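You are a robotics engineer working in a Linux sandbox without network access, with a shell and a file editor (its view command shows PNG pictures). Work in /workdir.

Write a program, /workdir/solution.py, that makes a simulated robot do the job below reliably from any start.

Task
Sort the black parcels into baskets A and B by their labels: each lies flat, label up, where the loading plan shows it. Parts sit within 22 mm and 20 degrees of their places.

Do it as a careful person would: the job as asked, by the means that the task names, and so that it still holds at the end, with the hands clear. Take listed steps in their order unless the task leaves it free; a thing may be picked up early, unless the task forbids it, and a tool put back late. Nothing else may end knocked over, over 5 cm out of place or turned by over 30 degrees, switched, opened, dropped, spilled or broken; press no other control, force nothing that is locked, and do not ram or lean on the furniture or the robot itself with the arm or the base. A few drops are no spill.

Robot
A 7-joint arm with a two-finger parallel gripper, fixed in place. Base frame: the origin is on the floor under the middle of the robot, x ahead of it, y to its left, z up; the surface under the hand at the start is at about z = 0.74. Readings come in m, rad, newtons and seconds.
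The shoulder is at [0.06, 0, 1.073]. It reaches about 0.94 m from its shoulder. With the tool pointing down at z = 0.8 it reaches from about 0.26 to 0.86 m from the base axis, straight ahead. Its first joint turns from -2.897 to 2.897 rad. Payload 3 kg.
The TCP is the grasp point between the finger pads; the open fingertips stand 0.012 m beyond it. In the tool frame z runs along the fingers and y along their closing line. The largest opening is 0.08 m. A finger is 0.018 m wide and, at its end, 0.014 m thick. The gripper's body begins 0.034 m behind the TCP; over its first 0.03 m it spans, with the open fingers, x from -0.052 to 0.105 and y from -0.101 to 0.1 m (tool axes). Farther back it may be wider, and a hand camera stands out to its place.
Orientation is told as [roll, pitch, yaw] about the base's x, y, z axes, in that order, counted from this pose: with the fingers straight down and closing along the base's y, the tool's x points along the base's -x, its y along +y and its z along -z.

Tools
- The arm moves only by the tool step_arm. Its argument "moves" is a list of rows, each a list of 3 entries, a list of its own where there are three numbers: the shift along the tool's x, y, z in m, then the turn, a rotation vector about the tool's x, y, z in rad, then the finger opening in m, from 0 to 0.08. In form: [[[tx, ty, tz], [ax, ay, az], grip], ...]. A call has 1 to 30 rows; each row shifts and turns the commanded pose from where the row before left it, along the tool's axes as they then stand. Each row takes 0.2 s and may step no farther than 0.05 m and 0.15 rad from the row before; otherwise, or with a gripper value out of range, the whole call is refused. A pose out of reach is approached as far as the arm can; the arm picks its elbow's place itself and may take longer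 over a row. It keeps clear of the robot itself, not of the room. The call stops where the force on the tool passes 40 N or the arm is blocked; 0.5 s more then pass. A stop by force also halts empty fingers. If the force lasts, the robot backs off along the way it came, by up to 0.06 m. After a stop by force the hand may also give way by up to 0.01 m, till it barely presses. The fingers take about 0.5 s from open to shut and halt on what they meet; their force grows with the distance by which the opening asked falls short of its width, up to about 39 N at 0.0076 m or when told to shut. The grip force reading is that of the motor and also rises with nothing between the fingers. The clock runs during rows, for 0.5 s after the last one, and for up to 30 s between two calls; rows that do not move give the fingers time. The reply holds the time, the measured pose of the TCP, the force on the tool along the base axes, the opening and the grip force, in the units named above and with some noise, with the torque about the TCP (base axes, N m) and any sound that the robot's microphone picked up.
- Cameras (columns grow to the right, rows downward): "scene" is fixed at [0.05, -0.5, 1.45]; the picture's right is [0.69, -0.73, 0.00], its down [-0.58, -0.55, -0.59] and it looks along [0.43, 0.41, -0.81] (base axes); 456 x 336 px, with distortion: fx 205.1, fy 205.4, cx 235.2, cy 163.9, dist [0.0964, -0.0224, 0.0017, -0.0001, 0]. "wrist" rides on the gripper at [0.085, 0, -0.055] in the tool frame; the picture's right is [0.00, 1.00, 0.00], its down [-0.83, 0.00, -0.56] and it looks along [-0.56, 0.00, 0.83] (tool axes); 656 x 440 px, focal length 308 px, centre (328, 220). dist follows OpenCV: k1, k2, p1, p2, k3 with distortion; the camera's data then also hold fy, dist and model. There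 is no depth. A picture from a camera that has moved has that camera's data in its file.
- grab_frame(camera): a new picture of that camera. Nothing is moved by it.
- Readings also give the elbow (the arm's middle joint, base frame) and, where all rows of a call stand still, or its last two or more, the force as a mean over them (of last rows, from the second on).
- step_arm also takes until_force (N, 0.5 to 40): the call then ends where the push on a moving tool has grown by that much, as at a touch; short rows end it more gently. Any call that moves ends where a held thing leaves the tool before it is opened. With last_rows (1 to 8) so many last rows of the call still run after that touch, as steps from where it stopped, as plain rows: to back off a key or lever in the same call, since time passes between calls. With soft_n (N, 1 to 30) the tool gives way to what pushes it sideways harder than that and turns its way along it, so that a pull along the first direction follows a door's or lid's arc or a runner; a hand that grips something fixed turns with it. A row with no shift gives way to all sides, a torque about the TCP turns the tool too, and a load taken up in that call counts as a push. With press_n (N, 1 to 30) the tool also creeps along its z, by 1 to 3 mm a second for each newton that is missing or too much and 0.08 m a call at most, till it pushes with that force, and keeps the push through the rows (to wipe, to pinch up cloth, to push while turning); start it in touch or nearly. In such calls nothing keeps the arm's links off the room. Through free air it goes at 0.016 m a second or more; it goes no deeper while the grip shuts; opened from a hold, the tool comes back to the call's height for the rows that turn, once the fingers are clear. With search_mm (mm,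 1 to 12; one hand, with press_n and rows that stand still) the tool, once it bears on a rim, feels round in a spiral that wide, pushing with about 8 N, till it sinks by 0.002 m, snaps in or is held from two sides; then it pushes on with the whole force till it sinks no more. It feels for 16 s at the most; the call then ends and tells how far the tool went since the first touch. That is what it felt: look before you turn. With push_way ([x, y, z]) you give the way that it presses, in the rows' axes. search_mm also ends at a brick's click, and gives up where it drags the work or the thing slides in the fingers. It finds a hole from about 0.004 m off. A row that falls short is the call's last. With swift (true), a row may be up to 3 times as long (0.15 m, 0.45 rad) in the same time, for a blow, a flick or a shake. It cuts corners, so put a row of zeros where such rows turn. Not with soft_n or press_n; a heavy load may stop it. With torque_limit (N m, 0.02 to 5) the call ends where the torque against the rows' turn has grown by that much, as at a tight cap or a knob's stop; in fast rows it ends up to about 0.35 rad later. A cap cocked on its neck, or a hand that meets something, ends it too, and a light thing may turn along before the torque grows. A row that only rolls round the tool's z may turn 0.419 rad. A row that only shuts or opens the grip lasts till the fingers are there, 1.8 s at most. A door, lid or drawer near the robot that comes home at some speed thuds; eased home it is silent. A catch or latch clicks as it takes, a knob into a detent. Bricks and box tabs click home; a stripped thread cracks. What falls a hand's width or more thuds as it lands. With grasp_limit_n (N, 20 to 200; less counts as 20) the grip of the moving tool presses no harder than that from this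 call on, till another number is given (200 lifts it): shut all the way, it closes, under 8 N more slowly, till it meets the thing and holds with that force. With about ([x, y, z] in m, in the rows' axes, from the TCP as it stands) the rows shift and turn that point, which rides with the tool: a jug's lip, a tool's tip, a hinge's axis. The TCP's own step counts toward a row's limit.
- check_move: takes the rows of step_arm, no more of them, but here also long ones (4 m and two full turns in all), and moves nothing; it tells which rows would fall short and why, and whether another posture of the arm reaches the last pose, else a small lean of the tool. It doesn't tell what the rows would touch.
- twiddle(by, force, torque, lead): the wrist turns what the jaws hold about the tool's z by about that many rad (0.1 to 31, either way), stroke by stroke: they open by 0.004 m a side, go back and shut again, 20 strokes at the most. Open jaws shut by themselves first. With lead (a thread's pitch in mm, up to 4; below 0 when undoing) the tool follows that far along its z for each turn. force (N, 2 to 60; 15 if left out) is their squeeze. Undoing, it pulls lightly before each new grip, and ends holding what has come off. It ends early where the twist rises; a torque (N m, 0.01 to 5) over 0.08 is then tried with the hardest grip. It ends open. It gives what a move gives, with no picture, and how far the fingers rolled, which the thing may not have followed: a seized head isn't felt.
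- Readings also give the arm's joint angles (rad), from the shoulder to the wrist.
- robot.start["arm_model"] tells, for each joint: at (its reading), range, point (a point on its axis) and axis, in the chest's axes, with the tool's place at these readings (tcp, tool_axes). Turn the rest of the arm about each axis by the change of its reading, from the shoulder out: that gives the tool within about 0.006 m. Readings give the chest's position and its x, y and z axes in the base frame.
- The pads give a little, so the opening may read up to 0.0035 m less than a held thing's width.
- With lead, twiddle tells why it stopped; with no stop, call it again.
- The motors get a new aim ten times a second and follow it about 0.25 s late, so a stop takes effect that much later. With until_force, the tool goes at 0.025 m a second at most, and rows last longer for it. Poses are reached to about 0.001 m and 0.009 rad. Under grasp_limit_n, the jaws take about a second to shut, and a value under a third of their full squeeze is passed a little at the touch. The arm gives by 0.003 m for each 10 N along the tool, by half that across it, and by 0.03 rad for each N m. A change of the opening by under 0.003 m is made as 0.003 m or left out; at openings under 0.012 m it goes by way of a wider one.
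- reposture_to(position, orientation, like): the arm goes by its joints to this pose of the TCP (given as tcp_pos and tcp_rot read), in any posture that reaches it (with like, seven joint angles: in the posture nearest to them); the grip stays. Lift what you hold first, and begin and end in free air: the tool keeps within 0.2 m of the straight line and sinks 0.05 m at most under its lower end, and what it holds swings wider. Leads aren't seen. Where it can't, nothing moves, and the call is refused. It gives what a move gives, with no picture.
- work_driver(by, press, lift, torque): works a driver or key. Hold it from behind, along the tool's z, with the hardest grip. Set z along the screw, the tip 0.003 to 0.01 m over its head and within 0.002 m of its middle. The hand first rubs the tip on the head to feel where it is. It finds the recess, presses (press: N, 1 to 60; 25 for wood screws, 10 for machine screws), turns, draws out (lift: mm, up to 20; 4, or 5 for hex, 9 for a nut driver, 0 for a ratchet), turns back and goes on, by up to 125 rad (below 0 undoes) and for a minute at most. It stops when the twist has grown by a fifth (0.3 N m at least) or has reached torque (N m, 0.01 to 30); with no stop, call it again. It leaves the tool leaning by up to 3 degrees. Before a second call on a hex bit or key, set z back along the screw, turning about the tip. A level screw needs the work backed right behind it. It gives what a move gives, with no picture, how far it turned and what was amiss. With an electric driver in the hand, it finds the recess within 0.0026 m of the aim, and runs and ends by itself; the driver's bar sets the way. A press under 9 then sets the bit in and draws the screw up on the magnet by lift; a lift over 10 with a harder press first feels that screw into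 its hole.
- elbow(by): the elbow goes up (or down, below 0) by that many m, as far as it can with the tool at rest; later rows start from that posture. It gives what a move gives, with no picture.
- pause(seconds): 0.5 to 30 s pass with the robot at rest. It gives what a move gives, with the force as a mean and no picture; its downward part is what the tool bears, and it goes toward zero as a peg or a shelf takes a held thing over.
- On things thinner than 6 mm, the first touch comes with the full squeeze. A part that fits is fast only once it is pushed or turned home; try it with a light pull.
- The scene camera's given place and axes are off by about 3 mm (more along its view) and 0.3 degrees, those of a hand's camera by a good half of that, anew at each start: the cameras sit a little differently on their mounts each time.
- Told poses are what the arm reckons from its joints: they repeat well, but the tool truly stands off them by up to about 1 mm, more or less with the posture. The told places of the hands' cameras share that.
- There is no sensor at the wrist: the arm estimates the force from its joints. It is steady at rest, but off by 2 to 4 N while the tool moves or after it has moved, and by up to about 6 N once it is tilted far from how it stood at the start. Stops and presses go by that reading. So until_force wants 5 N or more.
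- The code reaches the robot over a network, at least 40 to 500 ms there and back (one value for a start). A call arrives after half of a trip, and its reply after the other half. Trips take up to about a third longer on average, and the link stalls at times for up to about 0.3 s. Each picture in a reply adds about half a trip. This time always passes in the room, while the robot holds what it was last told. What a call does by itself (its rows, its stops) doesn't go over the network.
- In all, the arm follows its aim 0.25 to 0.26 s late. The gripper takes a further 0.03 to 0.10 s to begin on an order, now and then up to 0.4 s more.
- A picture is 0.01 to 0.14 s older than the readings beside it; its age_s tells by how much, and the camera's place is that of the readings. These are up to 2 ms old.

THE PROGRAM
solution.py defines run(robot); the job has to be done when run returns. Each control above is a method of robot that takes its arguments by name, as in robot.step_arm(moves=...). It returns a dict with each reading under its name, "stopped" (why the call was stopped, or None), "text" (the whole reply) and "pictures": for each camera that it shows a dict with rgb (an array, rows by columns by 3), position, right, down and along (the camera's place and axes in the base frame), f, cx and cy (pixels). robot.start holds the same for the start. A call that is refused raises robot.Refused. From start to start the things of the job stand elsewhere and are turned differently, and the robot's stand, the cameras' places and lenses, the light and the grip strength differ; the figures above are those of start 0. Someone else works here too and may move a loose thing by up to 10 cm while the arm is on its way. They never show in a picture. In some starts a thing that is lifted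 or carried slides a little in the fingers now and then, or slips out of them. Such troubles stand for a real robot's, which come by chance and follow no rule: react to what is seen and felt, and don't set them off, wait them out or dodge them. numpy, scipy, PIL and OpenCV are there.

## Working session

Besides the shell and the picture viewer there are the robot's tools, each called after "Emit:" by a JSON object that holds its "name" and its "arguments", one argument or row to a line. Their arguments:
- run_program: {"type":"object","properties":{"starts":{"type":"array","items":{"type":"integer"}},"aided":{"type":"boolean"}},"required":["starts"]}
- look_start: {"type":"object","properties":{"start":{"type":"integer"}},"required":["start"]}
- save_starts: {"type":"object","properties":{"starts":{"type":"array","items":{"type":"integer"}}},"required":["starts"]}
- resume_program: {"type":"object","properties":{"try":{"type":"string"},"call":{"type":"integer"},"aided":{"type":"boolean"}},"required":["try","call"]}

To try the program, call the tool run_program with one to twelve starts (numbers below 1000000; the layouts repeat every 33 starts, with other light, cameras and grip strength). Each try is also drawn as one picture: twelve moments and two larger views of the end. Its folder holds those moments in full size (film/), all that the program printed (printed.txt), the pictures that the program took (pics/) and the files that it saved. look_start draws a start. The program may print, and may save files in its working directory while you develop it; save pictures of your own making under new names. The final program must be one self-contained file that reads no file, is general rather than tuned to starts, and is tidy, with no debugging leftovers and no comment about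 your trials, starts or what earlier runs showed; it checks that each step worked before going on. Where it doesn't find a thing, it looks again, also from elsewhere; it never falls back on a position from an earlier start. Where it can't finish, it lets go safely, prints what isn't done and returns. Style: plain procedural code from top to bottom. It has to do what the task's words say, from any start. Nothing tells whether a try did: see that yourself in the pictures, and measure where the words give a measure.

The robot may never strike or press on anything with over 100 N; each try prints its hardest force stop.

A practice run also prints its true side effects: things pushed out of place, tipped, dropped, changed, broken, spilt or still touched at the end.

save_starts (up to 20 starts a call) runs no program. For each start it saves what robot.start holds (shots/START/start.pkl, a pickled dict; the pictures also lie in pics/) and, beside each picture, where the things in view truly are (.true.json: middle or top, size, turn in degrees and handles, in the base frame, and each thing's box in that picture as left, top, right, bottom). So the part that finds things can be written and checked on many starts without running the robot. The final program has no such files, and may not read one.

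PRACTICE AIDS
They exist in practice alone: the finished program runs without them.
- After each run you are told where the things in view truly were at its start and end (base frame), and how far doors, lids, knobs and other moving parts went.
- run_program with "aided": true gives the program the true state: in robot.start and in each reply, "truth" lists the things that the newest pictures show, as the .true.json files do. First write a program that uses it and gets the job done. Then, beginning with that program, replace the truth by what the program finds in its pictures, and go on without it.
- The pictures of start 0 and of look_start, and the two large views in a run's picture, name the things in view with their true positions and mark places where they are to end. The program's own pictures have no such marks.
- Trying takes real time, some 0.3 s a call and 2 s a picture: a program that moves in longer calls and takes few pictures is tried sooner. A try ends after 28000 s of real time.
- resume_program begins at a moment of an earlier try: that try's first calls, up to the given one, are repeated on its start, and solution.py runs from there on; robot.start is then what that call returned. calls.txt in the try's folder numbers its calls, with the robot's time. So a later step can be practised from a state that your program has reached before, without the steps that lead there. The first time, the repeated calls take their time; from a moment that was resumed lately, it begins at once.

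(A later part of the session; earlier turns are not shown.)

```bash
cd /workdir && cat src/60_parcels.py src/65_room.py
```

```text
# ---------------------------------------------------------------- seeing parcels
# A parcel's axes are its length, its width and the way its label faces. Its code is
# None until the label has been read.

def corners_of(parcel, margin=0.0):
    return parcel.centre + box_corners(-parcel.size / 2 - margin, parcel.size / 2 + margin) @ parcel.axes.T


def half_height(parcel):
    return np.abs(parcel.axes[2]) @ parcel.size / 2


def label_up(parcel):
    return parcel.axes[2, 2] > 0.7


def lies_on_ground(job, parcel):
    foot = parcel.centre[2] - half_height(parcel)
    return np.abs(parcel.axes[2]).max() > 0.999 and abs(foot - ground_at(job, parcel.centre)) < 0.002


def forget(job, parcels):
    job.parcels = [parcel for parcel in job.parcels if not any(parcel is other for other in parcels)]


def unread_codes(job):
    return [code for code in job.places if all(parcel.code != code for parcel in job.parcels)]


def hide_fixtures(job, view):
    """Marks where the board and the hand hide everything, where the baskets may, and where the background is dark."""
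    view.hidden = view.blocked | silhouette(view, job.board)
    view.walls, view.mouths, view.murky = np.zeros((3, *view.grey.shape), np.uint8)
    for side in (-1, 1):
        rings = [basket_ring(job, side, RIM_HALF + 0.003, z) for z in (RIM_EDGE - 0.005, BASKET_TOP)]
        view.walls |= silhouette(view, np.vstack([*rings, basket_ring(job, side, FLOOR_HALF + 0.005, TABLE)]))
        view.mouths |= silhouette(view, basket_ring(job, side, MOUTH_HALF, BASKET_TOP)) * (2 + side)
    view.walls[view.mouths > 0] = 0
    for cloud in job.clutter + job.gaps:
        view.murky |= cv2.dilate(silhouette(view, cloud), np.ones((9, 9)))


def shows(job, view, parcel):
    """Whether nothing fixed stands between the camera and any part of a parcel."""
    pixels = project(view, corners_of(parcel))
    mouth = (2 + side_of(job, parcel.centre)) * in_basket(job, parcel.centre)
    return not sample(view.hidden | view.walls, pixels, 1).any() and (sample(view.mouths, pixels) == mouth).all()


def fit_label(view, quad, size, centre, axes):
    """The centre and axes of a label of known size, from one view and a first guess, and the misfit."""
    outline = np.array([[-1, 1], [1, 1], [1, -1], [-1, -1]]) * size / 2
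    noise = 0.3 + 0.008 * np.linalg.norm(quad[2] - quad[0])

    def pose_of(change):
        return centre + change[:3], Rotation.from_rotvec(change[3:]).as_matrix() @ axes

    def misses(change):
        middle, frame = pose_of(change)
        return np.r_[(project(view, middle + outline @ frame[:, :2].T) - quad).ravel() / noise, change[3:] / 0.15]

    fit = least_squares(misses, np.zeros(6), x_scale=[0.003] * 3 + [0.1] * 3)
    return *pose_of(fit.x), np.linalg.norm(fit.fun[:8])


def measure_label(job, place, view, quad):
    """Learns a label's size and its parcel's height from all pairs of sightings, by how much they differ."""
    for earlier, seen in place.sightings:
        corners, miss = triangulate([earlier, view], [seen, quad])
        axes, size = label_axes(corners)
        middle = corners.mean(0)
        parallax = np.linalg.norm(np.cross(unit(earlier.position - middle), unit(view.position - middle)))
        precision = parallax / np.linalg.norm([earlier.position - middle, view.position - middle])
        height = middle[2] + 0.001 - ground_at(job, middle)
        if miss < 0.0015 and parallax > 0.12 and 0.017 < height < place.size[1] and axes[2, 2] > 0.98:
            place.measures = np.vstack([place.measures, [*size, height, precision ** 2]])
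            usual = np.quantile(place.measures, 0.5, axis=0, weights=place.measures[:, 3], method="inverted_cdf")
            place.label, place.size[2] = usual[:2], usual[2]
    place.sightings = [*place.sightings[-3:], (view, quad)]


def note_label(job, view, code, quad):
    """Takes a parcel's place over from its label, unless that may be partly covered or does not fit."""
    place = job.places[code]
    corners = on_level(view, quad, TABLE + place.size[2])
    axes, size = label_axes(corners)
    skew = np.linalg.norm(corners[0] + corners[2] - corners[1] - corners[3])
    flat = skew < 0.004 and np.all((size < place.size[:2]) & (size > place.size[:2] / 2))
    points, normals = edge_of(quad)
    open_to_view = not sample(view.walls, points + 2 * normals).any()
    if place.label is None and not (flat and open_to_view):
        return
    if open_to_view:
        measure_label(job, place, view, quad)
    place.label = size if place.label is None else place.label
    middle, axes, misfit = fit_label(view, quad, place.label, corners.mean(0), axes)
    top = ground_at(job, middle) + place.size[2] - 0.001
    slack = 0.005 + 0.03 * np.linalg.norm(middle - view.position)
    if axes[2, 2] > 0.96 and middle[2] < top + slack:
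        corners = on_level(view, quad, top)
        middle, axes = corners.mean(0), label_axes(corners)[0]
    parcel = Record(code=code, centre=middle - axes[:, 2] * (place.size[2] / 2 - 0.001), axes=axes,
                    size=place.size.copy(), view=view)
    sunk = parcel.centre[2] - half_height(parcel) < ground_at(job, middle) - slack
    if misfit < 3 and label_up(parcel) and not sunk and (open_to_view or middle[2] > BASKET_TOP):
        forget(job, [other for other in job.parcels if other.code == code
                     or np.linalg.norm(other.centre - parcel.centre) < (0.017 if other.code else 0.027)])
        job.parcels.append(parcel)


def dark_mask(view):
    return (view.bright < 0.56 * np.median(view.bright[view.hue < 0.07])) & (view.hue < 0.15)


def note_view(job, view):
    """Updates the parcels whose labels show and forgets those whose places are seen to be empty."""
    hide_fixtures(job, view)
    for code, quad in find_labels(view, list(job.places)).items():
        note_label(job, view, code, quad)
    dark = dark_mask(view)
    forget(job, [parcel for parcel in job.parcels if parcel.view is not view and shows(job, view, parcel)
                 and dark[silhouette(view, corners_of(parcel)) > 0].mean() < 0.1])
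    if not unread_codes(job):
        forget(job, [parcel for parcel in job.parcels if parcel.code is None])


def label_corners(parcel, size):
    corners = np.array([[-1, 1, 1], [1, 1, 1], [1, -1, 1], [-1, -1, 1]]) * np.r_[size, parcel.size[2]] / 2
    return parcel.centre + corners @ parcel.axes.T


def evidence(job, view, ignored=None):
    """Per pixel 1 where an unknown parcel shows, -1 where none does, 0 if unsure. Also marks larger dark things."""
    bodies, labels, hulls, large = np.zeros((4, *view.grey.shape), np.uint8)
    for parcel in job.parcels:
        if parcel is not ignored:
            bodies |= silhouette(view, corners_of(parcel, 0.003))
        if parcel is not ignored and parcel.code:
            labels |= silhouette(view, label_corners(parcel, job.places[parcel.code].label - 0.005))
    told = ((labels > 0) | (bodies == 0)) & (view.murky == 0)
    dark = np.uint8(dark_mask(view) & told & (view.hidden == 0))
    dark = cv2.morphologyEx(dark, cv2.MORPH_OPEN, np.ones((5, 5))) | (dark & (1 - labels))
    for outline in outlines_of(cv2.morphologyEx(dark, cv2.MORPH_CLOSE, np.ones((3, 3))), 4):
        hull = cv2.convexHull(outline)
        sides = cv2.minAreaRect(np.float32(on_level(view, hull[:, 0], TABLE + USUAL_HEIGHT / 2)[:, :2]))[1]
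        if min(sides) < 0.09 and max(sides) < 0.17:
            cv2.fillConvexPoly(hulls, hull, 1)
        else:
            cv2.fillPoly(large, [hull if cv2.contourArea(outline) > 0.5 * cv2.contourArea(hull) else outline], 1)
    unsure = ~told | (view.hidden | view.walls > 0)
    signs = np.select([large > 0, dark & hulls > 0, unsure, hulls > labels], [0, 1, 0, -0.2], -1)
    return np.float32(signs), large


def cropped(view, signs, point):
    """The view of the evidence round a point, with the size of its pixels there and how much of the spot it shows."""
    spot = project(view, point + grid(*[[-0.02, 0, 0.02]] * 3))
    pixels = project(view, point + box_corners([-0.075] * 3, [0.075] * 3))
    (left, top), (right, bottom) = np.int32(np.clip([pixels.min(0), pixels.max(0)], 0, np.array(signs.shape[::-1]) - 1))
    return changed(view, centre=view.centre - [left, top], signs=signs[top:bottom + 1, left:right + 1].copy(),
                   dot=(point - view.position) @ view.axes[2] / view.focus[0],
                   shown=1 - sample(view.hidden, spot, 1).mean())


def agreement(view, parcel):
    """The evidence for a parcel within its outline, less its label, in square metres."""
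    mask = np.zeros(view.signs.shape, np.uint8)
    points = np.vstack([corners_of(parcel, -0.0012), label_corners(parcel, 0.66 * parcel.size[:2])])
    pixels = np.int32(16 * project(view, points))
    cv2.fillConvexPoly(mask, cv2.convexHull(pixels[:8]), 1, shift=4)
    if (view.position - points[8]) @ parcel.axes[:, 2] > 0:
        cv2.fillConvexPoly(mask, pixels[8:], 0, shift=4)
    return cv2.mean(view.signs, mask)[0] * cv2.countNonZero(mask) * view.dot ** 2


def support(views, parcel):
    """How the evidence on a parcel is divided, from -1 if all is against it to 1 if none is."""
    benefit = 0.05 * FACE_AREA
    total = sum(agreement(changed(view, signs=np.abs(view.signs)), parcel) for view in views)
    return (sum(agreement(view, parcel) for view in views) + benefit) / (total + benefit)


def fit_parcel(job, views, guesses, foot=None, ignored=None):
    """The parcel that agrees best with the evidence, and its merit. Given its foot's height, it is not tilted."""
    def merit(parcel):
        sunk = ground + half_height(parcel) - parcel.centre[2]
        overlap = (parcel.size / 2 - np.abs((points - parcel.centre) @ parcel.axes)).min(1).max(initial=sunk)
        return (sum(agreement(view, parcel) for view in views) / shown / FACE_AREA - 20 * max(abs(overlap) - 0.003, 0)
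                - 1.5 * (parcel.centre[2] - ground) - 8 * np.abs(sizes - parcel.size).sum(1).min())

    def varied(parcel):
        change = chance.normal(size=(3, 3)) * (chance.random((3, 3)) < 0.5) * np.exp(-3 * chance.random())
        turn = Rotation.from_rotvec(0.4 * change[0] * (1 if foot is None else UP)).as_matrix()
        parcel = changed(parcel, axes=turn @ parcel.axes, centre=parcel.centre + 0.012 * change[1],
                         size=parcel.size + 0.003 * change[2])
        if foot is not None:
            parcel.centre[2] = foot + half_height(parcel)
        return merit(parcel), parcel

    middle, chance = guesses[0].centre, np.random.default_rng(0)
    ground, points = ground_at(job, middle), nearby(obstacles(job, ignored), middle, 0.075)
    sizes = np.array([job.places[code].size for code in unread_codes(job)] or [guesses[0].size])
    shown = max(sum(view.shown for view in views), min(len(views), 2))
    fits = [(-np.inf, guess) for guess in guesses]
    for count, tries in ((len(fits), 6), (24, 20), (10, 40), (4, 80), (1, 150)):
        fits = sorted(fits, key=lambda fit: -fit[0])[:count]
        for _ in range(tries):
            fits = [max(fit, varied(fit[1]), key=lambda fit: fit[0]) for fit in fits]
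    return fits[0][::-1]


def guess_parcel(job, views, point):
    """The parcel that best explains the dark at a point, resting on one of its faces or else askew, and its merit."""
    def guesses(attitudes):
        return [Record(code=None, centre=point, axes=axes, size=size, view=None) for axes in attitudes]

    size = np.mean([job.places[code].size for code in unread_codes(job)], 0)
    rests = Rotation.from_rotvec([[180, 0, 0], [90, 0, 0], [0, 90, 0], [0, 0, 0]], degrees=True).as_matrix()
    resting = guesses(turned(yaw) @ rest for yaw, rest in product(range(0, 360, 24), rests))
    parcel, merit = fit_parcel(job, views, resting, ground_at(job, point))
    askew = fit_parcel(job, views, guesses(Rotation.random(150, rng=0).as_matrix()))
    print('   merits', round(merit,2), round(askew[1],2), end=' ')  # DEV
    if label_up(parcel):
        parcel.axes = parcel.axes * [1, -1, -1]
    return (parcel, merit) if merit > askew[1] - 0.07 else askew


def in_work_area(job, points):
    u, v, _ = to_basket(job, points).T
    return (np.abs(u) < 0.6) & (v > FRONT_EDGE) & (v < 0.4) & (level_distance(points, job.shoulder) < 0.98)


def note_dark_parcels(job, views):
    """Checks the parcels that show no label and adds further ones, from their outlines in two or more views."""
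    for parcel in [parcel for parcel in job.parcels if parcel.code is None]:
        if support([cropped(view, evidence(job, view, parcel)[0], parcel.centre) for view in views], parcel) < 0.3:
            forget(job, [parcel])
    cells = grid(np.arange(-1, 1.1, 0.008), np.arange(-1, 1, 0.008), TABLE + np.array([0.015, 0.04, 0.07, 0.1]))
    cells = cells[in_work_area(job, cells)]
    while unread_codes(job):
        maps = [evidence(job, view)[0] for view in views]
        votes = sum(sample(cv2.blur(signs, (13, 13)), project(view, cells)) for view, signs in zip(views, maps))
        votes -= 0.3 * sum(level_distance(cells, spot) < 0.04 for spot in job.letdowns)
        if votes.max() < 1.3:
            return
        near = level_distance(cells, cells[votes.argmax()]) < 0.045
        point = np.mean(cells[near & (votes > 0.7 * votes.max())], 0)
        crops = [cropped(view, signs, point) for view, signs in zip(views, maps)]
        parcel, merit = guess_parcel(job, [crop for crop in crops if crop.shown > 0.1], point)
        print('blob',(to_basket(job,parcel.centre)*1e3).round(),parcel.axes[2].round(2),(parcel.size*1e3).round(),round(votes.max(),1),round(support(crops,parcel),2))  # DEV
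        if merit > 0.1 and support(crops, parcel) > 0.3 and in_work_area(job, parcel.centre):
            job.parcels.append(parcel)
        cells = cells[~near]


def refit_dark_parcel(job, view, parcel):
    """Corrects the place and yaw of a parcel by its outline in a view. Tells whether it can still be there."""
    crop = cropped(view, evidence(job, view, parcel)[0], parcel.centre)
    fit, _ = fit_parcel(job, [crop], [parcel], parcel.centre[2] - half_height(parcel), parcel)
    print('refit',((fit.centre-parcel.centre)*1e3).round(1),round(np.degrees(Rotation.from_matrix(fit.axes@parcel.axes.T).magnitude()),1),((fit.size-parcel.size)*1e3).round(1),np.round([agreement(crop,parcel)/FACE_AREA,agreement(crop,fit)/FACE_AREA,support([crop],parcel),support([crop],fit)],2))  # DEV
    if agreement(crop, fit) > max(agreement(crop, parcel), 0.1 * FACE_AREA) + 0.025 * FACE_AREA:
        if parcel.code is None:
            parcel.centre, parcel.size = fit.centre, fit.size
        parcel.centre, parcel.axes = at_height(fit.centre, parcel.centre[2]), fit.axes
    return support([crop], parcel) > 0.3


def note_background(job, views):
    """Finds what is dark but too large for a parcel: things that stand on the table, and gaps along its edges."""
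    across, along = np.arange(-0.75, 0.75, 0.006), np.arange(FRONT_EDGE, 0.42, 0.012)
    cells = from_basket(job, grid(across, along, [TABLE])).reshape(len(across), len(along), 3)
    lines, dark, light = np.zeros((3, len(across), len(along)), bool)
    for view in views:
        signs, large = evidence(job, view)
        lines |= sample(large | (signs == 1), project(view, cells)) > 0
        dark |= sample(large, project(view, cells + 0.02 * UP)) > 0
        light |= sample(np.uint8(cv2.dilate(signs, np.ones((5, 5))) == -1), project(view, cells + 0.02 * UP)) > 0
    gap = across[np.convolve(lines.mean(1) > 0.45, np.ones(3), "same") > 0]
    strips = [(gap[side * gap > 0], np.arange(-0.3, 0.6, 0.03)) for side in (-1, 1)]
    strips.append((across[::5], np.linspace(-0.5, FRONT_EDGE - 0.01, 10)))
    job.gaps = [from_basket(job, grid(*strip, [TABLE])) for strip in strips]
    broad = cv2.morphologyEx(np.uint8(dark & ~light)[::2], cv2.MORPH_OPEN, np.ones((5, 5)), borderValue=0)
    count, parts = cv2.connectedComponents(broad)
    job.clutter = [np.vstack([at_height(cells[::2][parts == part], z) for z in np.linspace(TABLE, CLUTTER_TOP, 7)])
                   for part in range(1, count)]
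    for view in views:
        hide_fixtures(job, view)

# ---------------------------------------------------------------- keeping clear
# Obstacles are clouds of points. The hand is a set of boxes along the tool's axes.

def parcel_points(parcel):
    return parcel.centre + box_surface(parcel.size / 2, 0.007) @ parcel.axes.T


def obstacles(job, ignored=None):
    clouds = job.clutter + [parcel_points(parcel) for parcel in job.parcels if parcel is not ignored]
    for side in (-1, 1):
        for share in np.linspace(0, 1, 11):
            half = FLOOR_HALF + share * (MOUTH_HALF - FLOOR_HALF)
            clouds.append(basket_ring(job, side, half, BASKET_FLOOR + share * (BASKET_TOP - BASKET_FLOOR), 0.008))
        clouds += [basket_ring(job, side, RIM_HALF + 0.001, z, 0.008) for z in (RIM_EDGE - 0.003, BASKET_TOP)]
    if len(job.board):
        left, right = np.linspace(*job.board[:2], 20), np.linspace(*job.board[2:], 20)
        behind = 0.04 * direction(heading(job.board[1] - job.board[0]))
        clouds.append(np.linspace(left, right, 28).reshape(-1, 3))
        for edge in (left, right, left + behind, right + behind):
            clouds.append(np.linspace(edge, at_height(edge, TABLE), 16).reshape(-1, 3))
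    return np.vstack(clouds)


def hand_boxes(opening):
    """Lower and upper corners of the fingers, the hand's body, the camera and the flange."""
    boxes = [[[-0.026, -0.101, -0.05], [0.026, 0.101, -0.034]], [[-0.033, -0.101, -0.11], [0.033, 0.101, -0.05]],
             [[-0.052, -0.03, -0.11], [0.0, 0.03, -0.041]], [[0.0, -0.022, -0.11], [0.097, 0.022, -0.047]],
             [[0.09, -0.022, -0.11], [0.11, 0.022, -0.062]], [[-0.055, -0.055, -0.3], [0.055, 0.055, -0.11]]]
    for side, (low, high, thick) in product((-1, 1), FINGER_PARTS):
        inner, outer = sorted([side * opening / 2, side * (opening / 2 + thick)])
        boxes.append([[-FINGER_HALF, inner, low], [FINGER_HALF, outer, high]])
    return np.array(boxes)


def gap_to(points, origin, axes, boxes):
    """How far the points stay outside the boxes, up to 0.03."""
    local = (points - origin) @ axes
    local = local[((local > boxes.min((0, 1)) - 0.03) & (local < boxes.max((0, 1)) + 0.03)).all(1)]
    outside = np.abs(local[:, None] - boxes.mean(1)) - (boxes[:, 1] - boxes[:, 0]) / 2
    return outside.max(2).min(initial=0.03)


def parcel_clearance(points, parcel):
    return gap_to(points, parcel.centre, parcel.axes, np.array([[-parcel.size / 2, parcel.size / 2]]))


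def wrist_balls(inward):
    """Balls that hold the wrist, in the tool's axes. The more the tool is in line with the arm, the more it may swing."""
    stretch = np.linalg.norm(inward)
    bend = np.degrees(np.arccos(-inward[2] / stretch) - np.arccos(stretch / ARM_LENGTH))
    rolls = np.radians(heading(inward) + 22 + np.interp(bend, [-20, 5, 60], [180, 84, 57]) * np.linspace(-1, 1, 13))
    return WRIST_HUB + 0.105 * np.column_stack([np.cos(rolls), np.sin(rolls), 0 * rolls])


def clearance(job, points, pose, opening):
    """How far the hand and the wrist stay from the obstacles and the table, or -1 beyond the arm's length."""
    inward = wrist_to_shoulder(job, pose)
    if np.linalg.norm(inward) > ARM_LENGTH:
        return -1.0
    axes, boxes = tool_axes(pose), hand_boxes(opening)
    balls = pose[:3] + wrist_balls(inward) @ axes.T
    high = points[points[:, 2] > balls[:, 2].min() - WRIST_RADIUS - 0.03]
    wrist = cdist(high, balls).min(initial=balls[:, 2].min() - TABLE) - WRIST_RADIUS
    lowest = pose[2] + (boxes * axes[2]).min(1).sum(1).min()
    return min(gap_to(points, pose[:3], axes, boxes), wrist, 4 * (lowest - TABLE))


def nearby(points, centre, radius):
    return points[level_distance(points, centre) < radius]


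def carried(parcel, start, goal):
    """The parcel as it lies after riding with the hand from one pose to another."""
    turn = tool_axes(goal) @ tool_axes(start).T
    return changed(parcel, centre=goal[:3] + turn @ (parcel.centre - start[:3]), axes=turn @ parcel.axes)


def route(job, goal):
    """The lowest clear way to the pose, as poses to pass: up, across and down. None if there is none."""
    points, start = obstacles(job), job.pose

    def room(pose, swing=0.0):
        hand = clearance(job, points, pose, job.reading["opening"])
        if job.held is None:
            return hand
        load = carried(job.held.parcel, job.held.pose, pose)
        height = load.centre[2] - half_height(load) - TABLE if swing else 1.0
        return min(hand, parcel_clearance(points, load) - swing, height - swing)

    def clear(poses, margin, swing=0.0):
        return all(room(pose, swing) >= margin for first, last in zip(poses, poses[1:])
                   for pose in (first, *between(first, last, 0.02, 10)))

    exits = [[], [backed_off(start, STAND_OFF)]]
    detours = [[], [make_pose(from_basket(job, [0, -0.05, 0]), (start[3] + goal[3]) / 2)]]
    heights = TABLE + np.array([0, 0.07, 0.10, 0.13, 0.16, 0.21, 0.27, 0.33, 0.39])
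    for way_out, detour, z in product(exits, detours, heights):
        across = [raised(pose, max(pose[2], z)) for pose in ([start, *way_out][-1], *detour, goal)]
        if (clear(across, 0.011, 0.01) and clear([start, *way_out, across[0]], min(room(start), 0.006) - 0.004)
                and clear([across[-1], goal], max(min(room(goal), 0.006) - 0.003, -0.002))
                and arm_can_follow(job, [*way_out, *across, goal])):
            return [*way_out, *across, goal]
    return None


def follow(job, path, step=0.04):
    if not move(job, path, step):
        raise Mishap(f"a move ended early ({job.reading['stopped']})")


def travel(job, goal):
    path = route(job, goal)
    if path is None:
        raise Mishap("the hand has no clear way")
    follow(job, path)
```

```bash
cd /workdir && cat src/68_look.py src/90_main.py dev/log.py
```

```text
# ---------------------------------------------------------------- looking about

def take_view(job):
    view = corrected(make_view(job.robot.grab_frame(camera="wrist")["pictures"]["wrist"]), job.camera_fix)
    gap = job.reading["opening"] / 2
    finger = np.vstack([box_corners([-0.012, gap - 0.002, -0.012], [0.012, gap + 0.018, 0.014]),
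                        box_corners([-0.016, gap - 0.002, -0.035], [0.016, gap + 0.034, -0.028])])
    for side in (-1, 1):
        view.blocked |= silhouette(view, job.pose[:3] + finger * [1, side, 1] @ job.axes.T)
    return view


def view_from(job, target, yaw, tilt, distance):
    """Takes a picture of the target from about this hand attitude and distance, as the arm and the room allow."""
    points = obstacles(job)
    changes = product((0, 25, -25, 50, -50, 90, -90, 135, -135, 180), range(0, 60, 7), (0, 0.05))
    for turn, lean, farther in sorted(changes, key=lambda change: abs(change[0]) + 1.2 * change[1] + 400 * change[2]):
        axes = tool_axes(make_pose(target, yaw + turn, tilt - lean))
        pose = make_pose(target - axes @ (CAMERA_ON_TOOL + (distance + farther) * SIGHT_LINE), yaw + turn, tilt - lean)
        roomy = tilt - lean > -35 and clearance(job, points, pose, WIDEST) > 0.02 and in_reach(job, pose, 0.025)
        path = route(job, pose) if roomy else None
        if path is not None:
            follow(job, path)
            return take_view(job)
    raise Mishap("there is no place to look from")


def move_baskets(job, basket):
    """Takes a new place of the baskets over, with what lies in them."""
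    for parcel in job.parcels:
        if in_basket(job, parcel.centre):
            parcel.centre = turned(basket[2]) @ to_basket(job, parcel.centre) + at_height(basket, 0)
            parcel.axes = turned(basket[2] - job.basket[2]) @ parcel.axes
    job.basket = basket


def look_down_on_baskets(job, target):
    """Looks for the baskets near the target, then to both sides. Gives a view that shows them whole."""
    for swing in (0, 35, -35, 70, -70, 105, -105):
        aim = turned(swing) @ at_height(target, RIM_EDGE)
        for _ in range(3):
            aim = at_height(np.clip(np.linalg.norm(aim[:2]), 0.42, 0.62) * direction(heading(aim)), RIM_EDGE)
            view = view_from(job, aim, heading(aim), 32, 0.38)
            basket, whole = outline_baskets(view)
            if basket is None:
                break
            basket, _, share = fit_rim([view], basket, (15, 6, 3))
            if whole and share > 0.35:
                move_baskets(job, basket)
                return view
            aim = at_height(basket, RIM_EDGE)
    raise Mishap("the baskets were not found")


def find_baskets(job):
    """Finds the baskets and which is which, and by their rim how the camera sits on its mount."""
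    scene = make_view(job.robot.grab_frame(camera="scene")["pictures"]["scene"])
    cells = grid(np.arange(-1, 1, 0.01), np.arange(-1, 1, 0.01), [RIM_EDGE])
    green = cells[sample(basket_green(scene), project(scene, cells)) > 0]
    target = np.median(green, 0) if len(green) > 100 else job.pose[:3]
    job.basket = np.r_[target[:2], heading(target) - 90]
    views = [look_down_on_baskets(job, target)]
    for u, turn, tilt, distance in ((0.1, -80, 15, 0.24), (0, 0, 30, 0.33), (-0.1, 80, 15, 0.24)):
        views.append(view_from(job, from_basket(job, [u, 0, RIM_EDGE]), job.basket[2] + 90 + turn, tilt, distance))
    job.basket, job.camera_fix, share = fit_rim(views, job.basket, (8, 4, 3), calibrate=True)
    if share < 0.6:
        raise Mishap("the baskets could not be measured")
    right, both, left = (corrected(view, job.camera_fix) for view in views[1:])
    a_on_left = sum(tag_score(job, view, side) * -side for view, side in ((left, -1), (both, -1), (both, 1), (right, 1)))
    job.sides = dict(zip("AB", (-1, 1) if a_on_left > -0.3 else (1, -1)))
    print('basket', job.basket.round(4), (job.camera_fix*1e3).round(1), round(share,2), 'tags', round(a_on_left,2))  # DEV


def read_plan(job):
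    ahead = job.basket[2] + 90
    target = from_basket(job, [0, 0.29, TABLE + 0.12])
    for shift in (0, 0, 0.15, -0.15, 0.3, -0.3):
        aim = target + shift * direction(job.basket[2])
        views = [view_from(job, aim, ahead + turn, -18, 0.39) for turn in (14, -14)]
        board = locate_board(views)
        if board is not None:
            target = board[0]
            for plan in filter(None, (read_board(view, *board) for view in views)):
                job.places, job.board = plan
                for code, place in job.places.items():
                    place.u, place.v = place.spot + [job.sides[code[0]] * BASKET_PITCH / 2, 0]
                return
    raise Mishap("the plan could not be read")


def look_at(job, target, yaw, tilt, distance):
    view = view_from(job, target, yaw, tilt, distance)
    note_view(job, view)
    return view


def survey_table(job):
    """Looks over the table on both sides of the baskets."""
    lookouts = ((0.4, 0.18, 15, 10), (0.38, 0.2, -15, 0), (0.4, -0.02, -25, 10), (0.4, -0.04, 25, 30))
    views = [look_at(job, from_basket(job, [side * u, v, TABLE + 0.02]), job.basket[2] + 90 - side * turn, tilt, 0.32)
             for side, (u, v, turn, tilt) in product((-1, 1), lookouts)]
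    note_background(job, views)
    note_dark_parcels(job, views)


def outline_table(job):
    """The rectangle along the baskets that holds all that stands on the table."""
    feet = [basket_ring(job, side, FLOOR_HALF, TABLE) for side in (-1, 1)]
    feet = to_basket(job, np.vstack([*feet, job.board, *(parcel.centre for parcel in job.parcels)]))
    return cv2.convexHull(np.float32(from_basket(job, box_corners(feet.min(0), feet.max(0)))[:, :2]))


def look_into_basket(job, point, yaw):
    """Looks into the basket that the point lies in, and checks on its rim that it still stands where it did."""
    middle = from_basket(job, [side_of(job, point) * BASKET_PITCH / 2, 0, BASKET_FLOOR])
    view = view_from(job, middle, yaw, 22, 0.3)
    basket, _, share = fit_rim([view], job.basket, (12, 5, 3))
    if share > 0.6:
        move_baskets(job, basket)
    else:
        view = look_down_on_baskets(job, job.basket)
    note_view(job, view)
    return view


def inspect(job, point):
    """Takes a fresh look at what lies round a point, from three sides."""
    target = at_height(point, TABLE + 0.02)
    turns = (75, 0, -75) if job.pose[3] > heading(target) else (-75, 0, 75)
    views = [look_into_basket(job, point, job.pose[3])] if in_basket(job, point) else []
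    note_dark_parcels(job, views + [look_at(job, target, heading(target) + turn, 12, 0.28) for turn in turns])


def check_baskets(job):
    """Reads anew what lies in the baskets, trusting nothing that was seen earlier."""
    for side in (-1, 1):
        forget(job, [parcel for parcel in job.parcels
                     if in_basket(job, parcel.centre) and side_of(job, parcel.centre) == side])
        inspect(job, from_basket(job, [side * BASKET_PITCH / 2, 0, 0]))


def search(job):
    """Looks wherever a parcel that is not accounted for may be, until all are."""
    spots = [(0.12, 0), (-0.12, 0), (-0.38, -0.05), (-0.38, 0.2), (0.38, 0.2), (0.38, -0.05), (0.55, 0.1),
             (0, 0.2), (-0.58, 0.2), (-0.58, -0.08)]
    points = from_basket(job, at_height(np.array(spots), TABLE))
    for point in sorted(points, key=lambda point: level_distance(point, job.pose[:3])):
        if len(job.parcels) < len(job.places):
            inspect(job, point)


def clear_doubts(job):
    """Looks at the places where something went wrong."""
    while job.doubts:
        point = job.doubts.pop()
        job.doubts = [other for other in job.doubts if level_distance(other, point) > 0.08]
        inspect(job, point)


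# ---------------------------------------------------------------- the job

def give_up_on_one(job):
    """Stops waiting for an end row parcel, so that the others can be loaded. Tells whether there was one."""
    placed = [parcel.code for parcel in job.parcels if at_home(job, parcel)]
    missing = [code for code, place in job.places.items()
               if code not in placed + job.given_up and abs(place.v) > END_ROW]
    job.given_up += missing[:1]
    return bool(missing)


def load_baskets(job):
    """Takes step after step until a fresh look at both baskets leaves nothing to do."""
    upset, checked, searches, checks = False, False, 0, 0
    for _ in range(STEPS_PER_PARCEL * len(job.places)):
        step = None
        try:
            if upset:
                free_hand(job)
                upset = False
            unwind(job)
            clear_doubts(job)
            if len(job.parcels) < len(job.places) and searches < 3:
                search(job)
                searches += len(job.parcels) < len(job.places)
            step = choose_step(job)
            dev_step(job, step)  # DEV
            if step is not None:
                checked = False
                job.tried.append(step.poses[0])
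                step.action(job, step)
            elif not checked:
                checked, checks = True, checks + 1
                job.tried = [] if checks < 3 else job.tried
                check_baskets(job)
                job.doubts = [parcel.centre for parcel in job.parcels if not in_basket(job, parcel.centre)]
            elif not give_up_on_one(job):
                return
        except Replan:
            print('replan')  # DEV
            set_fingers(job, WIDEST)
        except (Mishap, job.robot.Refused) as mishap:
            print(f"Trying again: {mishap}.")
            upset = True
            if step is not None:
                job.doubts.append(step.parcel.centre)


def run(robot):
    job = Record(robot=robot, shoulder=np.array([0.06, 0.0, robot.start["chest position"][2]]), opening=WIDEST,
                 camera_fix=np.zeros(6), board=np.zeros((0, 3)), clutter=[], gaps=[], places={}, parcels=[],
                 held=None, doubts=[], letdowns=[], tried=[], given_up=[])
    note_reading(job, robot.start)
    dev_start(job)  # DEV
    try:
        find_baskets(job)
        read_plan(job)
        survey_table(job)
        job.table = outline_table(job)
        load_baskets(job)
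        free_hand(job)
        move(job, [raised(job.pose, FREE_HEIGHT)])
    except (Mishap, robot.Refused) as mishap:
        print(f"Stopped: {mishap}.")
    dev_end(job)  # DEV
    done = [parcel.code for parcel in job.parcels if at_home(job, parcel)]
    left = sorted(set(job.places) - set(done))
    print("All parcels are in their places." if done and not left else f"Not in place: {', '.join(left) or 'all'}.")

SIZES=dict(A1=(.084,.042,.023),A2=(.076,.044,.032),A3=(.066,.038,.025),A4=(.086,.04,.028),A5=(.072,.045,.021),A6=(.078,.036,.029),A7=(.068,.042,.034),B1=(.082,.044,.03),B2=(.07,.04,.027),B3=(.086,.045,.021),B4=(.074,.037,.026),B5=(.066,.041,.031),B6=(.08,.043,.024))
import time, pickle, traceback
np.set_printoptions(suppress=True, linewidth=200)
class Spy:
    def __init__(s,robot): s.r=robot; s.start=robot.start; s.Refused=robot.Refused; s.n=0; s.T={}; s.J=[]
    def __getattr__(s,name):
        def call(**k):
            s.n+=1; out=getattr(s.r,name)(**k)
            if out.get('stopped') and 'as much as was asked' not in out['stopped']: print(f'   #{s.n} stopped:',out['stopped'],out.get('tcp_pos'),out.get('contact_force'))
            if name=='check_move' and 'row ' in str(out.get('would fall short','')): print(f'   #{s.n} short:',str(out['would fall short'])[:110])
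            if name=='step_arm':
                s.J.append((s.n,out['t'],out['tcp_pos'],out['tcp_rot'],out['joint angles'],out['opening']))
                for key in out:
                    if 'leant' in key: print(f'   #{s.n} LEANT',key)
            for t in out.get('truth') or []:
                if 'parcel' in t['name']: s.T[[c for c,v in SIZES.items() if sorted(v)==sorted(t['size'])][0]]=t
                else: s.T[t['name']]=t
            return out
        return call
def dev_start(job):
    job.robot=Spy(job.robot); job.t0=time.process_time(); job.states=[]
def dev_dump(job):
    P=[Record(**{k:v for k,v in vars(p).items() if k!='view'},view=None) for p in job.parcels]
    job.states.append(dict(n=job.robot.n,basket=job.basket,board=job.board,clutter=job.clutter,gaps=job.gaps,parcels=P,pose=job.pose,table=getattr(job,'table',None),places={c:changed(p,sightings=[]) for c,p in job.places.items()},camera_fix=job.camera_fix))
    pickle.dump(job.states,open('states.pkl','wb')); pickle.dump(job.robot.J,open('joints.pkl','wb'))
def dev_step(job,step):
    dev_dump(job)
    head=f"== #{job.robot.n} t={job.reading['t']:.0f} cpu={time.process_time()-job.t0:.0f} n={len(job.parcels)}"
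    if step is None: print(head,'check'); return
    p=step.parcel; uv=lambda q:(to_basket(job,q[:3])*1e3).round()
    print(head,step.action.__name__,p.code,uv(p.centre),'yaw',round(wrap(heading(p.axes[:,0])-job.basket[2])),'up',p.axes[2].round(2),'size',(p.size*1e3).round(),'|',[(*uv(q).astype(int).tolist(),round(wrap(q[3]-job.basket[2])),round(q[4])) for q in step.poses])
def dev_end(job):
    dev_dump(job)
    print('END #',job.robot.n,'t',job.reading['t'],'cpu',round(time.process_time()-job.t0))
    for p in sorted(job.parcels,key=lambda p:p.code or ''):
        if p.code:
            e=misplacement(job,p); print(f'{p.code} {e[0]*1e3:.0f},{e[1]*1e3:.0f},{e[2]:.0f}',end=' | ')
    print()
```

```bash
cd /workdir && cat src/70_steps.py
```

```text
# ---------------------------------------------------------------- planning a step
# A grip is a pose, the width to grip, the opening to come with and the tilt to turn by.

def misplacement(job, parcel):
    """How far a parcel is from its place along u and v, and by how much it is turned."""
    place, (u, v, _) = job.places[parcel.code], to_basket(job, parcel.centre)
    return u - place.u, v - place.v, wrap(heading(parcel.axes[:, 0]) - job.basket[2])


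def lies_ready(job, parcel):
    return parcel.code is not None and label_up(parcel) and lies_on_ground(job, parcel)


def at_home(job, parcel):
    if not lies_ready(job, parcel):
        return False
    du, dv, turn = misplacement(job, parcel)
    return np.hypot(du, dv) < 0.018 and abs(turn) < 15


def open_places_beside(job, code):
    """The codes of the other places in a place's column that are not filled yet."""
    filled = [code, *(parcel.code for parcel in job.parcels if at_home(job, parcel)), *job.given_up]
    return [other for other, place in job.places.items()
            if other not in filled and abs(place.u - job.places[code].u) < 0.03]


def is_due(job, parcel):
    """A parcel for a middle row has to wait for those at the ends of its column."""
    return (parcel.code is None or abs(job.places[parcel.code].v) > END_ROW
            or all(abs(job.places[code].v) < END_ROW for code in open_places_beside(job, parcel.code)))


def column_yaw(job, code):
    """The hand's yaw over a place: it fits into the basket only with its camera towards the middle."""
    return job.basket[2] + 180 * (job.places[code].spot[0] < 0)


def upright_grips(parcel):
    """Grips for moving a parcel without turning it over, the plainest first."""
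    foot, top = parcel.centre[2] + half_height(parcel) * np.array([-1, 1])
    for tilt, shift, axis, side in product((0, 18, -18, 35, -30, 48), (0, -0.01, 0.01, -0.02, 0.02), (1, 2, 0), (1, -1)):
        yaw = heading(side * parcel.axes[:, axis]) - 90
        length = np.abs(direction(yaw) @ parcel.axes) @ parcel.size
        if abs(parcel.axes[2, axis]) < 0.7 and parcel.size[axis] < WIDEST - 0.008 and abs(shift) < length / 2 - 0.009:
            z = max(foot + FINGER_TIP + 0.004 + 0.003 * (tilt != 0), top - 0.016)
            yield Record(pose=make_pose(at_height(parcel.centre + shift * direction(yaw), z), yaw, tilt), turn=0,
                         width=np.abs(direction(yaw + 90) @ parcel.axes) @ parcel.size)


def turning_grips(parcel):
    """Grips for the next quarter turn: a lying parcel is stood on end, a standing one laid label up."""
    length, width, height = parcel.size
    if abs(parcel.axes[2, 0]) > 0.7:
        point = parcel.centre + (length / 2 - 0.016) * UP + (0.019 - height / 2) * parcel.axes[:, 2]
        for tilt in (-45, 60):
            yield Record(pose=make_pose(point, heading(tilt * parcel.axes[:, 2]), tilt), turn=-90 * np.sign(tilt), width=width)
        return
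    for tilt, side in product((45, -30), (1, -1)):
        point = parcel.centre + side * (length / 2 - 0.016) * parcel.axes[:, 0]
        point[2] += max(0.019 - half_height(parcel), 0)
        yield Record(pose=make_pose(point, heading(tilt * side * parcel.axes[:, 0]), tilt), turn=-90 * np.sign(tilt),
                     width=width if abs(parcel.axes[2, 2]) > 0.7 else height)


def onward_grips(job, parcel):
    """The grips that take a parcel to its next stage: into the basket if its label is up, else over."""
    if not lies_on_ground(job, parcel):
        return []
    if not label_up(parcel):
        return turning_grips(parcel)
    if parcel.code is None:
        return islice(upright_grips(parcel), 2)
    yaw = heading(parcel.axes[:, 0]) + column_yaw(job, parcel.code) - job.basket[2]
    return [grip for grip in islice(upright_grips(parcel), 8) if abs(wrap(grip.pose[3] - yaw)) < 1]


def way_in(pose):
    """Poses that the hand passes when it comes to a pose or leaves it, empty or loaded."""
    away = backed_off(pose, STAND_OFF)
    return [pose, backed_off(pose, STAND_OFF / 2), away, shifted(away, 0.06 * UP), shifted(pose, 0.06 * UP)]


def has_room(job, points, pose, opening, margin):
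    return all(in_reach(job, passed) and clearance(job, points, passed, opening) > margin for passed in way_in(pose))


def possible(job, points, parcel, grips, margin):
    """Those of the grips that leave this much room, each with the widest opening that does."""
    points, own = nearby(points, parcel.centre, 0.35), parcel_points(parcel)
    for grip in grips:
        for play in (0.018, 0.012, 0.007):
            opening = min(grip.width + play, WIDEST)
            if (has_room(job, points, grip.pose, opening, margin)
                    and gap_to(own, grip.pose[:3], tool_axes(grip.pose), hand_boxes(opening)) > 0.001):
                yield changed(grip, opening=opening)
                break


def worn_out(job, pose):
    """Whether much the same pose has been tried twice already."""
    return sum(level_distance(tried[:3], pose[:3]) < 0.007 and np.abs(tried[3:] - pose[3:]).max() < 8
               for tried in job.tried) > 1


def can_go_on(job, points, parcel, margin):
    """Whether a parcel can be gripped for its next stage with ease."""
    return any(in_reach(job, backed_off(grip.pose, STAND_OFF), 0.02) and in_reach(job, grip.pose, 0.02)
               and not worn_out(job, grip.pose) for grip in possible(job, points, parcel, onward_grips(job, parcel), margin))


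def inside_table(job, point):
    """How far a point is within the stretch of table on which things were seen to stand."""
    return cv2.pointPolygonTest(job.table, np.float32(point[:2]), True)


def resting_pose(job, parcel, grip, spot, yaw, tilt):
    """The hand's pose that sets a parcel held in the grip pose down on the spot."""
    pose = make_pose(spot, yaw, tilt)
    load = carried(parcel, grip, pose)
    rest = at_height(spot, ground_at(job, spot) + half_height(load))
    return make_pose(pose[:3] + rest - load.centre, yaw, tilt)


def table_releases(job, points, parcel, grip, onward, avoided=()):
    """Poses for setting a parcel down in a roomy spot, if onward is set such that it can go on from there."""
    spots = from_basket(job, grid(np.arange(-0.6, 0.6, 0.025), np.arange(-0.125, 0.35, 0.025), [TABLE]))
    spots = np.array([spot for spot in spots if inside_table(job, spot) > 0.015 and not in_basket(job, spot)])
    inset = np.array([inside_table(job, spot) for spot in spots])
    room = KDTree(points[:, :2]).query(spots[:, :2])[0]
    for other in avoided:
        room *= level_distance(spots, other.centre) > NEIGHBOURHOOD + 0.02
    cost = (0.08 * level_distance(spots, parcel.centre) - np.minimum(room, 0.13) - 0.6 * np.minimum(inset, 0.11)
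            + 0.3 * np.maximum(np.abs(np.linalg.norm(spots[:, :2], axis=1) - 0.56) - 0.1, 0)
            + 0.1 * (side_of(job, parcel.centre) * to_basket(job, spots)[:, 0] < 0))
    for index in [index for index in np.argsort(cost) if room[index] > 0.05][:120:2]:
        near = nearby(points, spots[index], 0.35)
        for turn in (0, 30, -30, 60, -60, 90, -90, 120, -120, 150, -150, 180):
            pose = resting_pose(job, parcel, grip.pose, spots[index], grip.pose[3] + turn, grip.pose[4] + grip.turn)
            load = carried(parcel, grip.pose, pose)
            if (in_reach(job, pose, 0.03) and has_room(job, near, pose, grip.width + 0.016, 0.009)
                    and parcel_clearance(near, load) > 0.022 and (not onward or can_go_on(job, near, load, 0.01))):
                yield pose
                break


def basket_release(job, points, parcel, grip):
    """The pose that sets a parcel down as near to its place as the hand fits, or None."""
    place, best, choice = job.places[parcel.code], 0.0, None
    yaw = grip.pose[3] + job.basket[2] - heading(parcel.axes[:, 0])
    points = nearby(points, from_basket(job, [place.u, 0, 0]), 0.2)
    for inward, v in product((0, 0.003, 0.007), np.sign(place.v) * np.arange(0.014, 0.033, 0.001)):
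        spot = from_basket(job, [place.u - np.sign(place.spot[0]) * inward, v, 0])
        pose = resting_pose(job, parcel, grip.pose, spot, yaw, 0)
        room = min(clearance(job, points, pose, grip.width + RELEASE_PLAY),
                   parcel_clearance(points, carried(parcel, grip.pose, pose)))
        score = min(room, 0.004) - 0.1 * inward + 0.03 * abs(v)
        if room > 0.0005 and score > best:
            best, choice = score, pose
    return choice


def plan_stow(job, points, parcel):
    if lies_ready(job, parcel):
        for grip in possible(job, points, parcel, onward_grips(job, parcel), 0.003):
            release = basket_release(job, points, parcel, grip)
            if release is not None and (np.abs(release - grip.pose) > [0.006, 0.006, 0.006, 8, 8]).any():
                yield Record(action=stow, parcel=parcel, grip=grip, poses=[grip.pose, release])


def plan_turn(job, points, parcel):
    if not label_up(parcel):
        grips = list(possible(job, points, parcel, onward_grips(job, parcel), 0.004))
        for onward, grip in product((True, False), grips):
            for release in islice(table_releases(job, points, parcel, grip, onward), 2):
                yield Record(action=carry, parcel=parcel, grip=grip, poses=[grip.pose, release])


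def plan_carry(job, points, parcel, avoided=()):
    onward = lies_on_ground(job, parcel)
    for grip in islice(possible(job, points, parcel, upright_grips(parcel), 0.004), 4):
        for release in islice(table_releases(job, points, parcel, grip, onward, avoided), 2):
            yield Record(action=carry, parcel=parcel, grip=grip, poses=[grip.pose, release])


def presses(parcel):
    """Poses and openings in which both fingertips, or just one, touch a parcel's top."""
    longest = max((parcel.axes * parcel.size).T, key=lambda axis: np.linalg.norm(axis[:2]))
    tilts = (0, -17, 17, -32, 32, 39, 46)
    for along, finger, tilt, yaw in product((0, 0.2, -0.2, 0.32, -0.32), (0, 1, -1), tilts, range(0, 360, 15)):
        rise = np.min((parcel.size / 2 - along * longest @ parcel.axes * np.sign(parcel.axes[2]))
                      / np.maximum(np.abs(parcel.axes[2]), 1e-6))
        top = parcel.centre + along * longest + rise * UP
        tip = FINGER_TIP * tool_axes(make_pose(top, yaw, tilt))[:, 2] - FINGER_HALF * abs(direction(tilt)[1]) * UP
        aside = finger * (WIDEST + FINGER_THICK) / 2 * direction(yaw + 90)
        yield make_pose(top - tip - aside, yaw, tilt), WIDEST * abs(finger)


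def plan_drag(job, points, parcel):
    """Drags a parcel by its top: at best to where it can go on, else to where it can be gripped, else nearer."""
    def goes_on(moved):
        return can_go_on(job, points, moved, margin)

    def can_be_gripped(moved):
        return any(in_reach(job, grip.pose, 0.015) for grip in possible(job, points, moved, upright_grips(moved), margin))

    def is_nearer(moved):
        return level_distance(moved.centre, goal.centre) < level_distance(parcel.centre, goal.centre) - 0.025

    def can_press(pose, opening):
        return (all(in_reach(job, shifted(pose, lift * UP)) for lift in (-0.008, 0.04))
                and clearance(job, points, pose, opening) > 0.004)

    points, margin = nearby(points, parcel.centre, 0.5), 0.005 if in_basket(job, parcel.centre) else 0.012
    touches = list(islice((press for press in presses(parcel) if can_press(*press) and not worn_out(job, press[0])), 60))
    ends = [changed(parcel, centre=parcel.centre + length * direction(job.basket[2] + yaw))
            for length, yaw in product((0.02, 0.035, 0.05, 0.07, 0.09, 0.12, 0.15, 0.19, 0.24), range(0, 360, 15))]
    gap = min(parcel_clearance(points, parcel), 0.006) - 0.002
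    ends = [end for end in ends if touches and inside_table(job, end.centre) > 0 and parcel_clearance(points, end) > gap]
    goal = next(filter(goes_on, ends), parcel)
    for will_do, end in product((goes_on, can_be_gripped, is_nearer), ends):
        shifts = np.linspace(end.centre - parcel.centre, 0, int(level_distance(end.centre, parcel.centre) / 0.02) + 3)
        if will_do(end) and all(parcel_clearance(points, changed(parcel, centre=parcel.centre + shift)) > gap for shift in shifts):
            for pose, opening in touches:
                if all(can_press(shifted(pose, shift), opening) for shift in shifts):
                    yield Record(action=drag, parcel=parcel, opening=opening, poses=[pose, shifted(pose, shifts[0])])
                    break


def push_aim(job, parcel):
    """How far out a parcel in its column is to be pushed, or None if it is not."""
    if not lies_ready(job, parcel) or not is_due(job, parcel):
        return None
    place, (du, dv, turn) = job.places[parcel.code], misplacement(job, parcel)
    short, aim = -np.sign(place.v) * dv, abs(place.v)
    if abs(du) > 0.015 or abs(turn) > 30 or short > aim + 0.005:
        return None
    if aim > END_ROW:
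        return aim + 0.002 if short > 0.005 or (abs(turn) > 12 and short > -0.004) else None
    if open_places_beside(job, parcel.code):
        return aim + 0.013 if short > -0.008 else None
    return aim if short > 0.014 else None


def plan_push(job, points, parcel):
    """Pushes with the back of a finger, in strokes that stay within the hand's play in the basket."""
    aim = push_aim(job, parcel)
    if aim is None:
        return
    u, v, _ = to_basket(job, parcel.centre)
    place = job.places[parcel.code]
    way, middle = np.sign(place.v), place.u - place.spot[0]
    u = middle + np.clip(u - middle, -HAND_PLAY[0], HAND_PLAY[0])
    ahead = parcel.size[1] / 2 + FINGER_THICK + FINGER_TAPER * (parcel.size[2] - 0.004)
    slack = 0.005 + FINGER_HALF * abs(np.sin(np.radians(misplacement(job, parcel)[2])))
    reached, poses, openings = way * v, [], []
    while (aim - reached > 0.002 or not poses) and len(openings) < 3:
        half = np.clip(min(reached - ahead - slack + HAND_PLAY[1], aim - ahead - HAND_PLAY[1]), 0, WIDEST / 2)
        half *= half > 0.007
        stroke = reached - ahead - slack - half, min(aim - ahead - half, HAND_PLAY[1])
        poses += [make_pose(from_basket(job, [u, way * along, BASKET_FLOOR + FINGER_TIP + 0.004]),
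                            column_yaw(job, parcel.code)) for along in stroke]
        openings.append(2 * half)
        reached = stroke[1] + half + ahead
    goal = changed(parcel, centre=parcel.centre + (way * reached - v) * direction(job.basket[2] + 90))
    if (parcel_clearance(points, goal) > -0.003
            and all(clearance(job, points, pose, openings[index // 2]) > 0.0005 for index, pose in enumerate(poses))):
        yield Record(action=push, parcel=parcel, openings=openings, poses=poses)


def arm_can_visit(job, poses):
    return arm_can_follow(job, [way_in(pose)[index] for pose in poses for index in (3, 2, 0, 4)])


def first_step(job, planners, parcels):
    """The first step that the planners find for any of the parcels and that the arm can follow."""
    for planner, parcel in product(planners, parcels):
        steps = (step for step in planner(job, obstacles(job, parcel), parcel) if not worn_out(job, step.poses[0]))
        for step in islice(steps, 6):
            if arm_can_visit(job, step.poses[:2]):
                return step
            if not arm_can_visit(job, step.poses[:1]):
                job.tried += [step.poses[0]] * 2
    return None


def make_room(job, due, waiting):
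    """Moves a parcel that is due but lies awkwardly, or else one that is in its way."""
    awkward = [parcel for parcel in due if not can_go_on(job, obstacles(job, parcel), parcel, 0.004)]
    in_the_way = [parcel for parcel in waiting if in_basket(job, parcel.centre)
                  or any(level_distance(parcel.centre, other.centre) < NEIGHBOURHOOD for other in awkward)]
    return (first_step(job, [plan_carry, plan_drag], awkward)
            or first_step(job, [partial(plan_carry, avoided=awkward)], in_the_way))


def choose_step(job):
    """Tidies what is in the baskets, then takes what is due from the table, else makes room for it."""
    parcels = sorted((parcel for parcel in job.parcels if parcel.code not in job.given_up),
                     key=lambda parcel: -parcel.centre[2] - half_height(parcel))
    inside = [parcel for parcel in parcels if in_basket(job, parcel.centre)]
    astray = [parcel for parcel in inside if not at_home(job, parcel)]
    due = [parcel for parcel in parcels if not in_basket(job, parcel.centre) and is_due(job, parcel)]
    tall = [parcel for parcel in due if parcel.centre[2] + half_height(parcel) > TABLE + 0.05]
    return (first_step(job, [plan_push], inside)
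            or first_step(job, [plan_turn], tall)
            or first_step(job, [plan_stow], [parcel for parcel in astray if is_due(job, parcel)])
            or first_step(job, [plan_carry, plan_drag], astray)
            or first_step(job, [plan_stow, plan_turn], due)
            or make_room(job, due, [parcel for parcel in parcels if not is_due(job, parcel)]))
```

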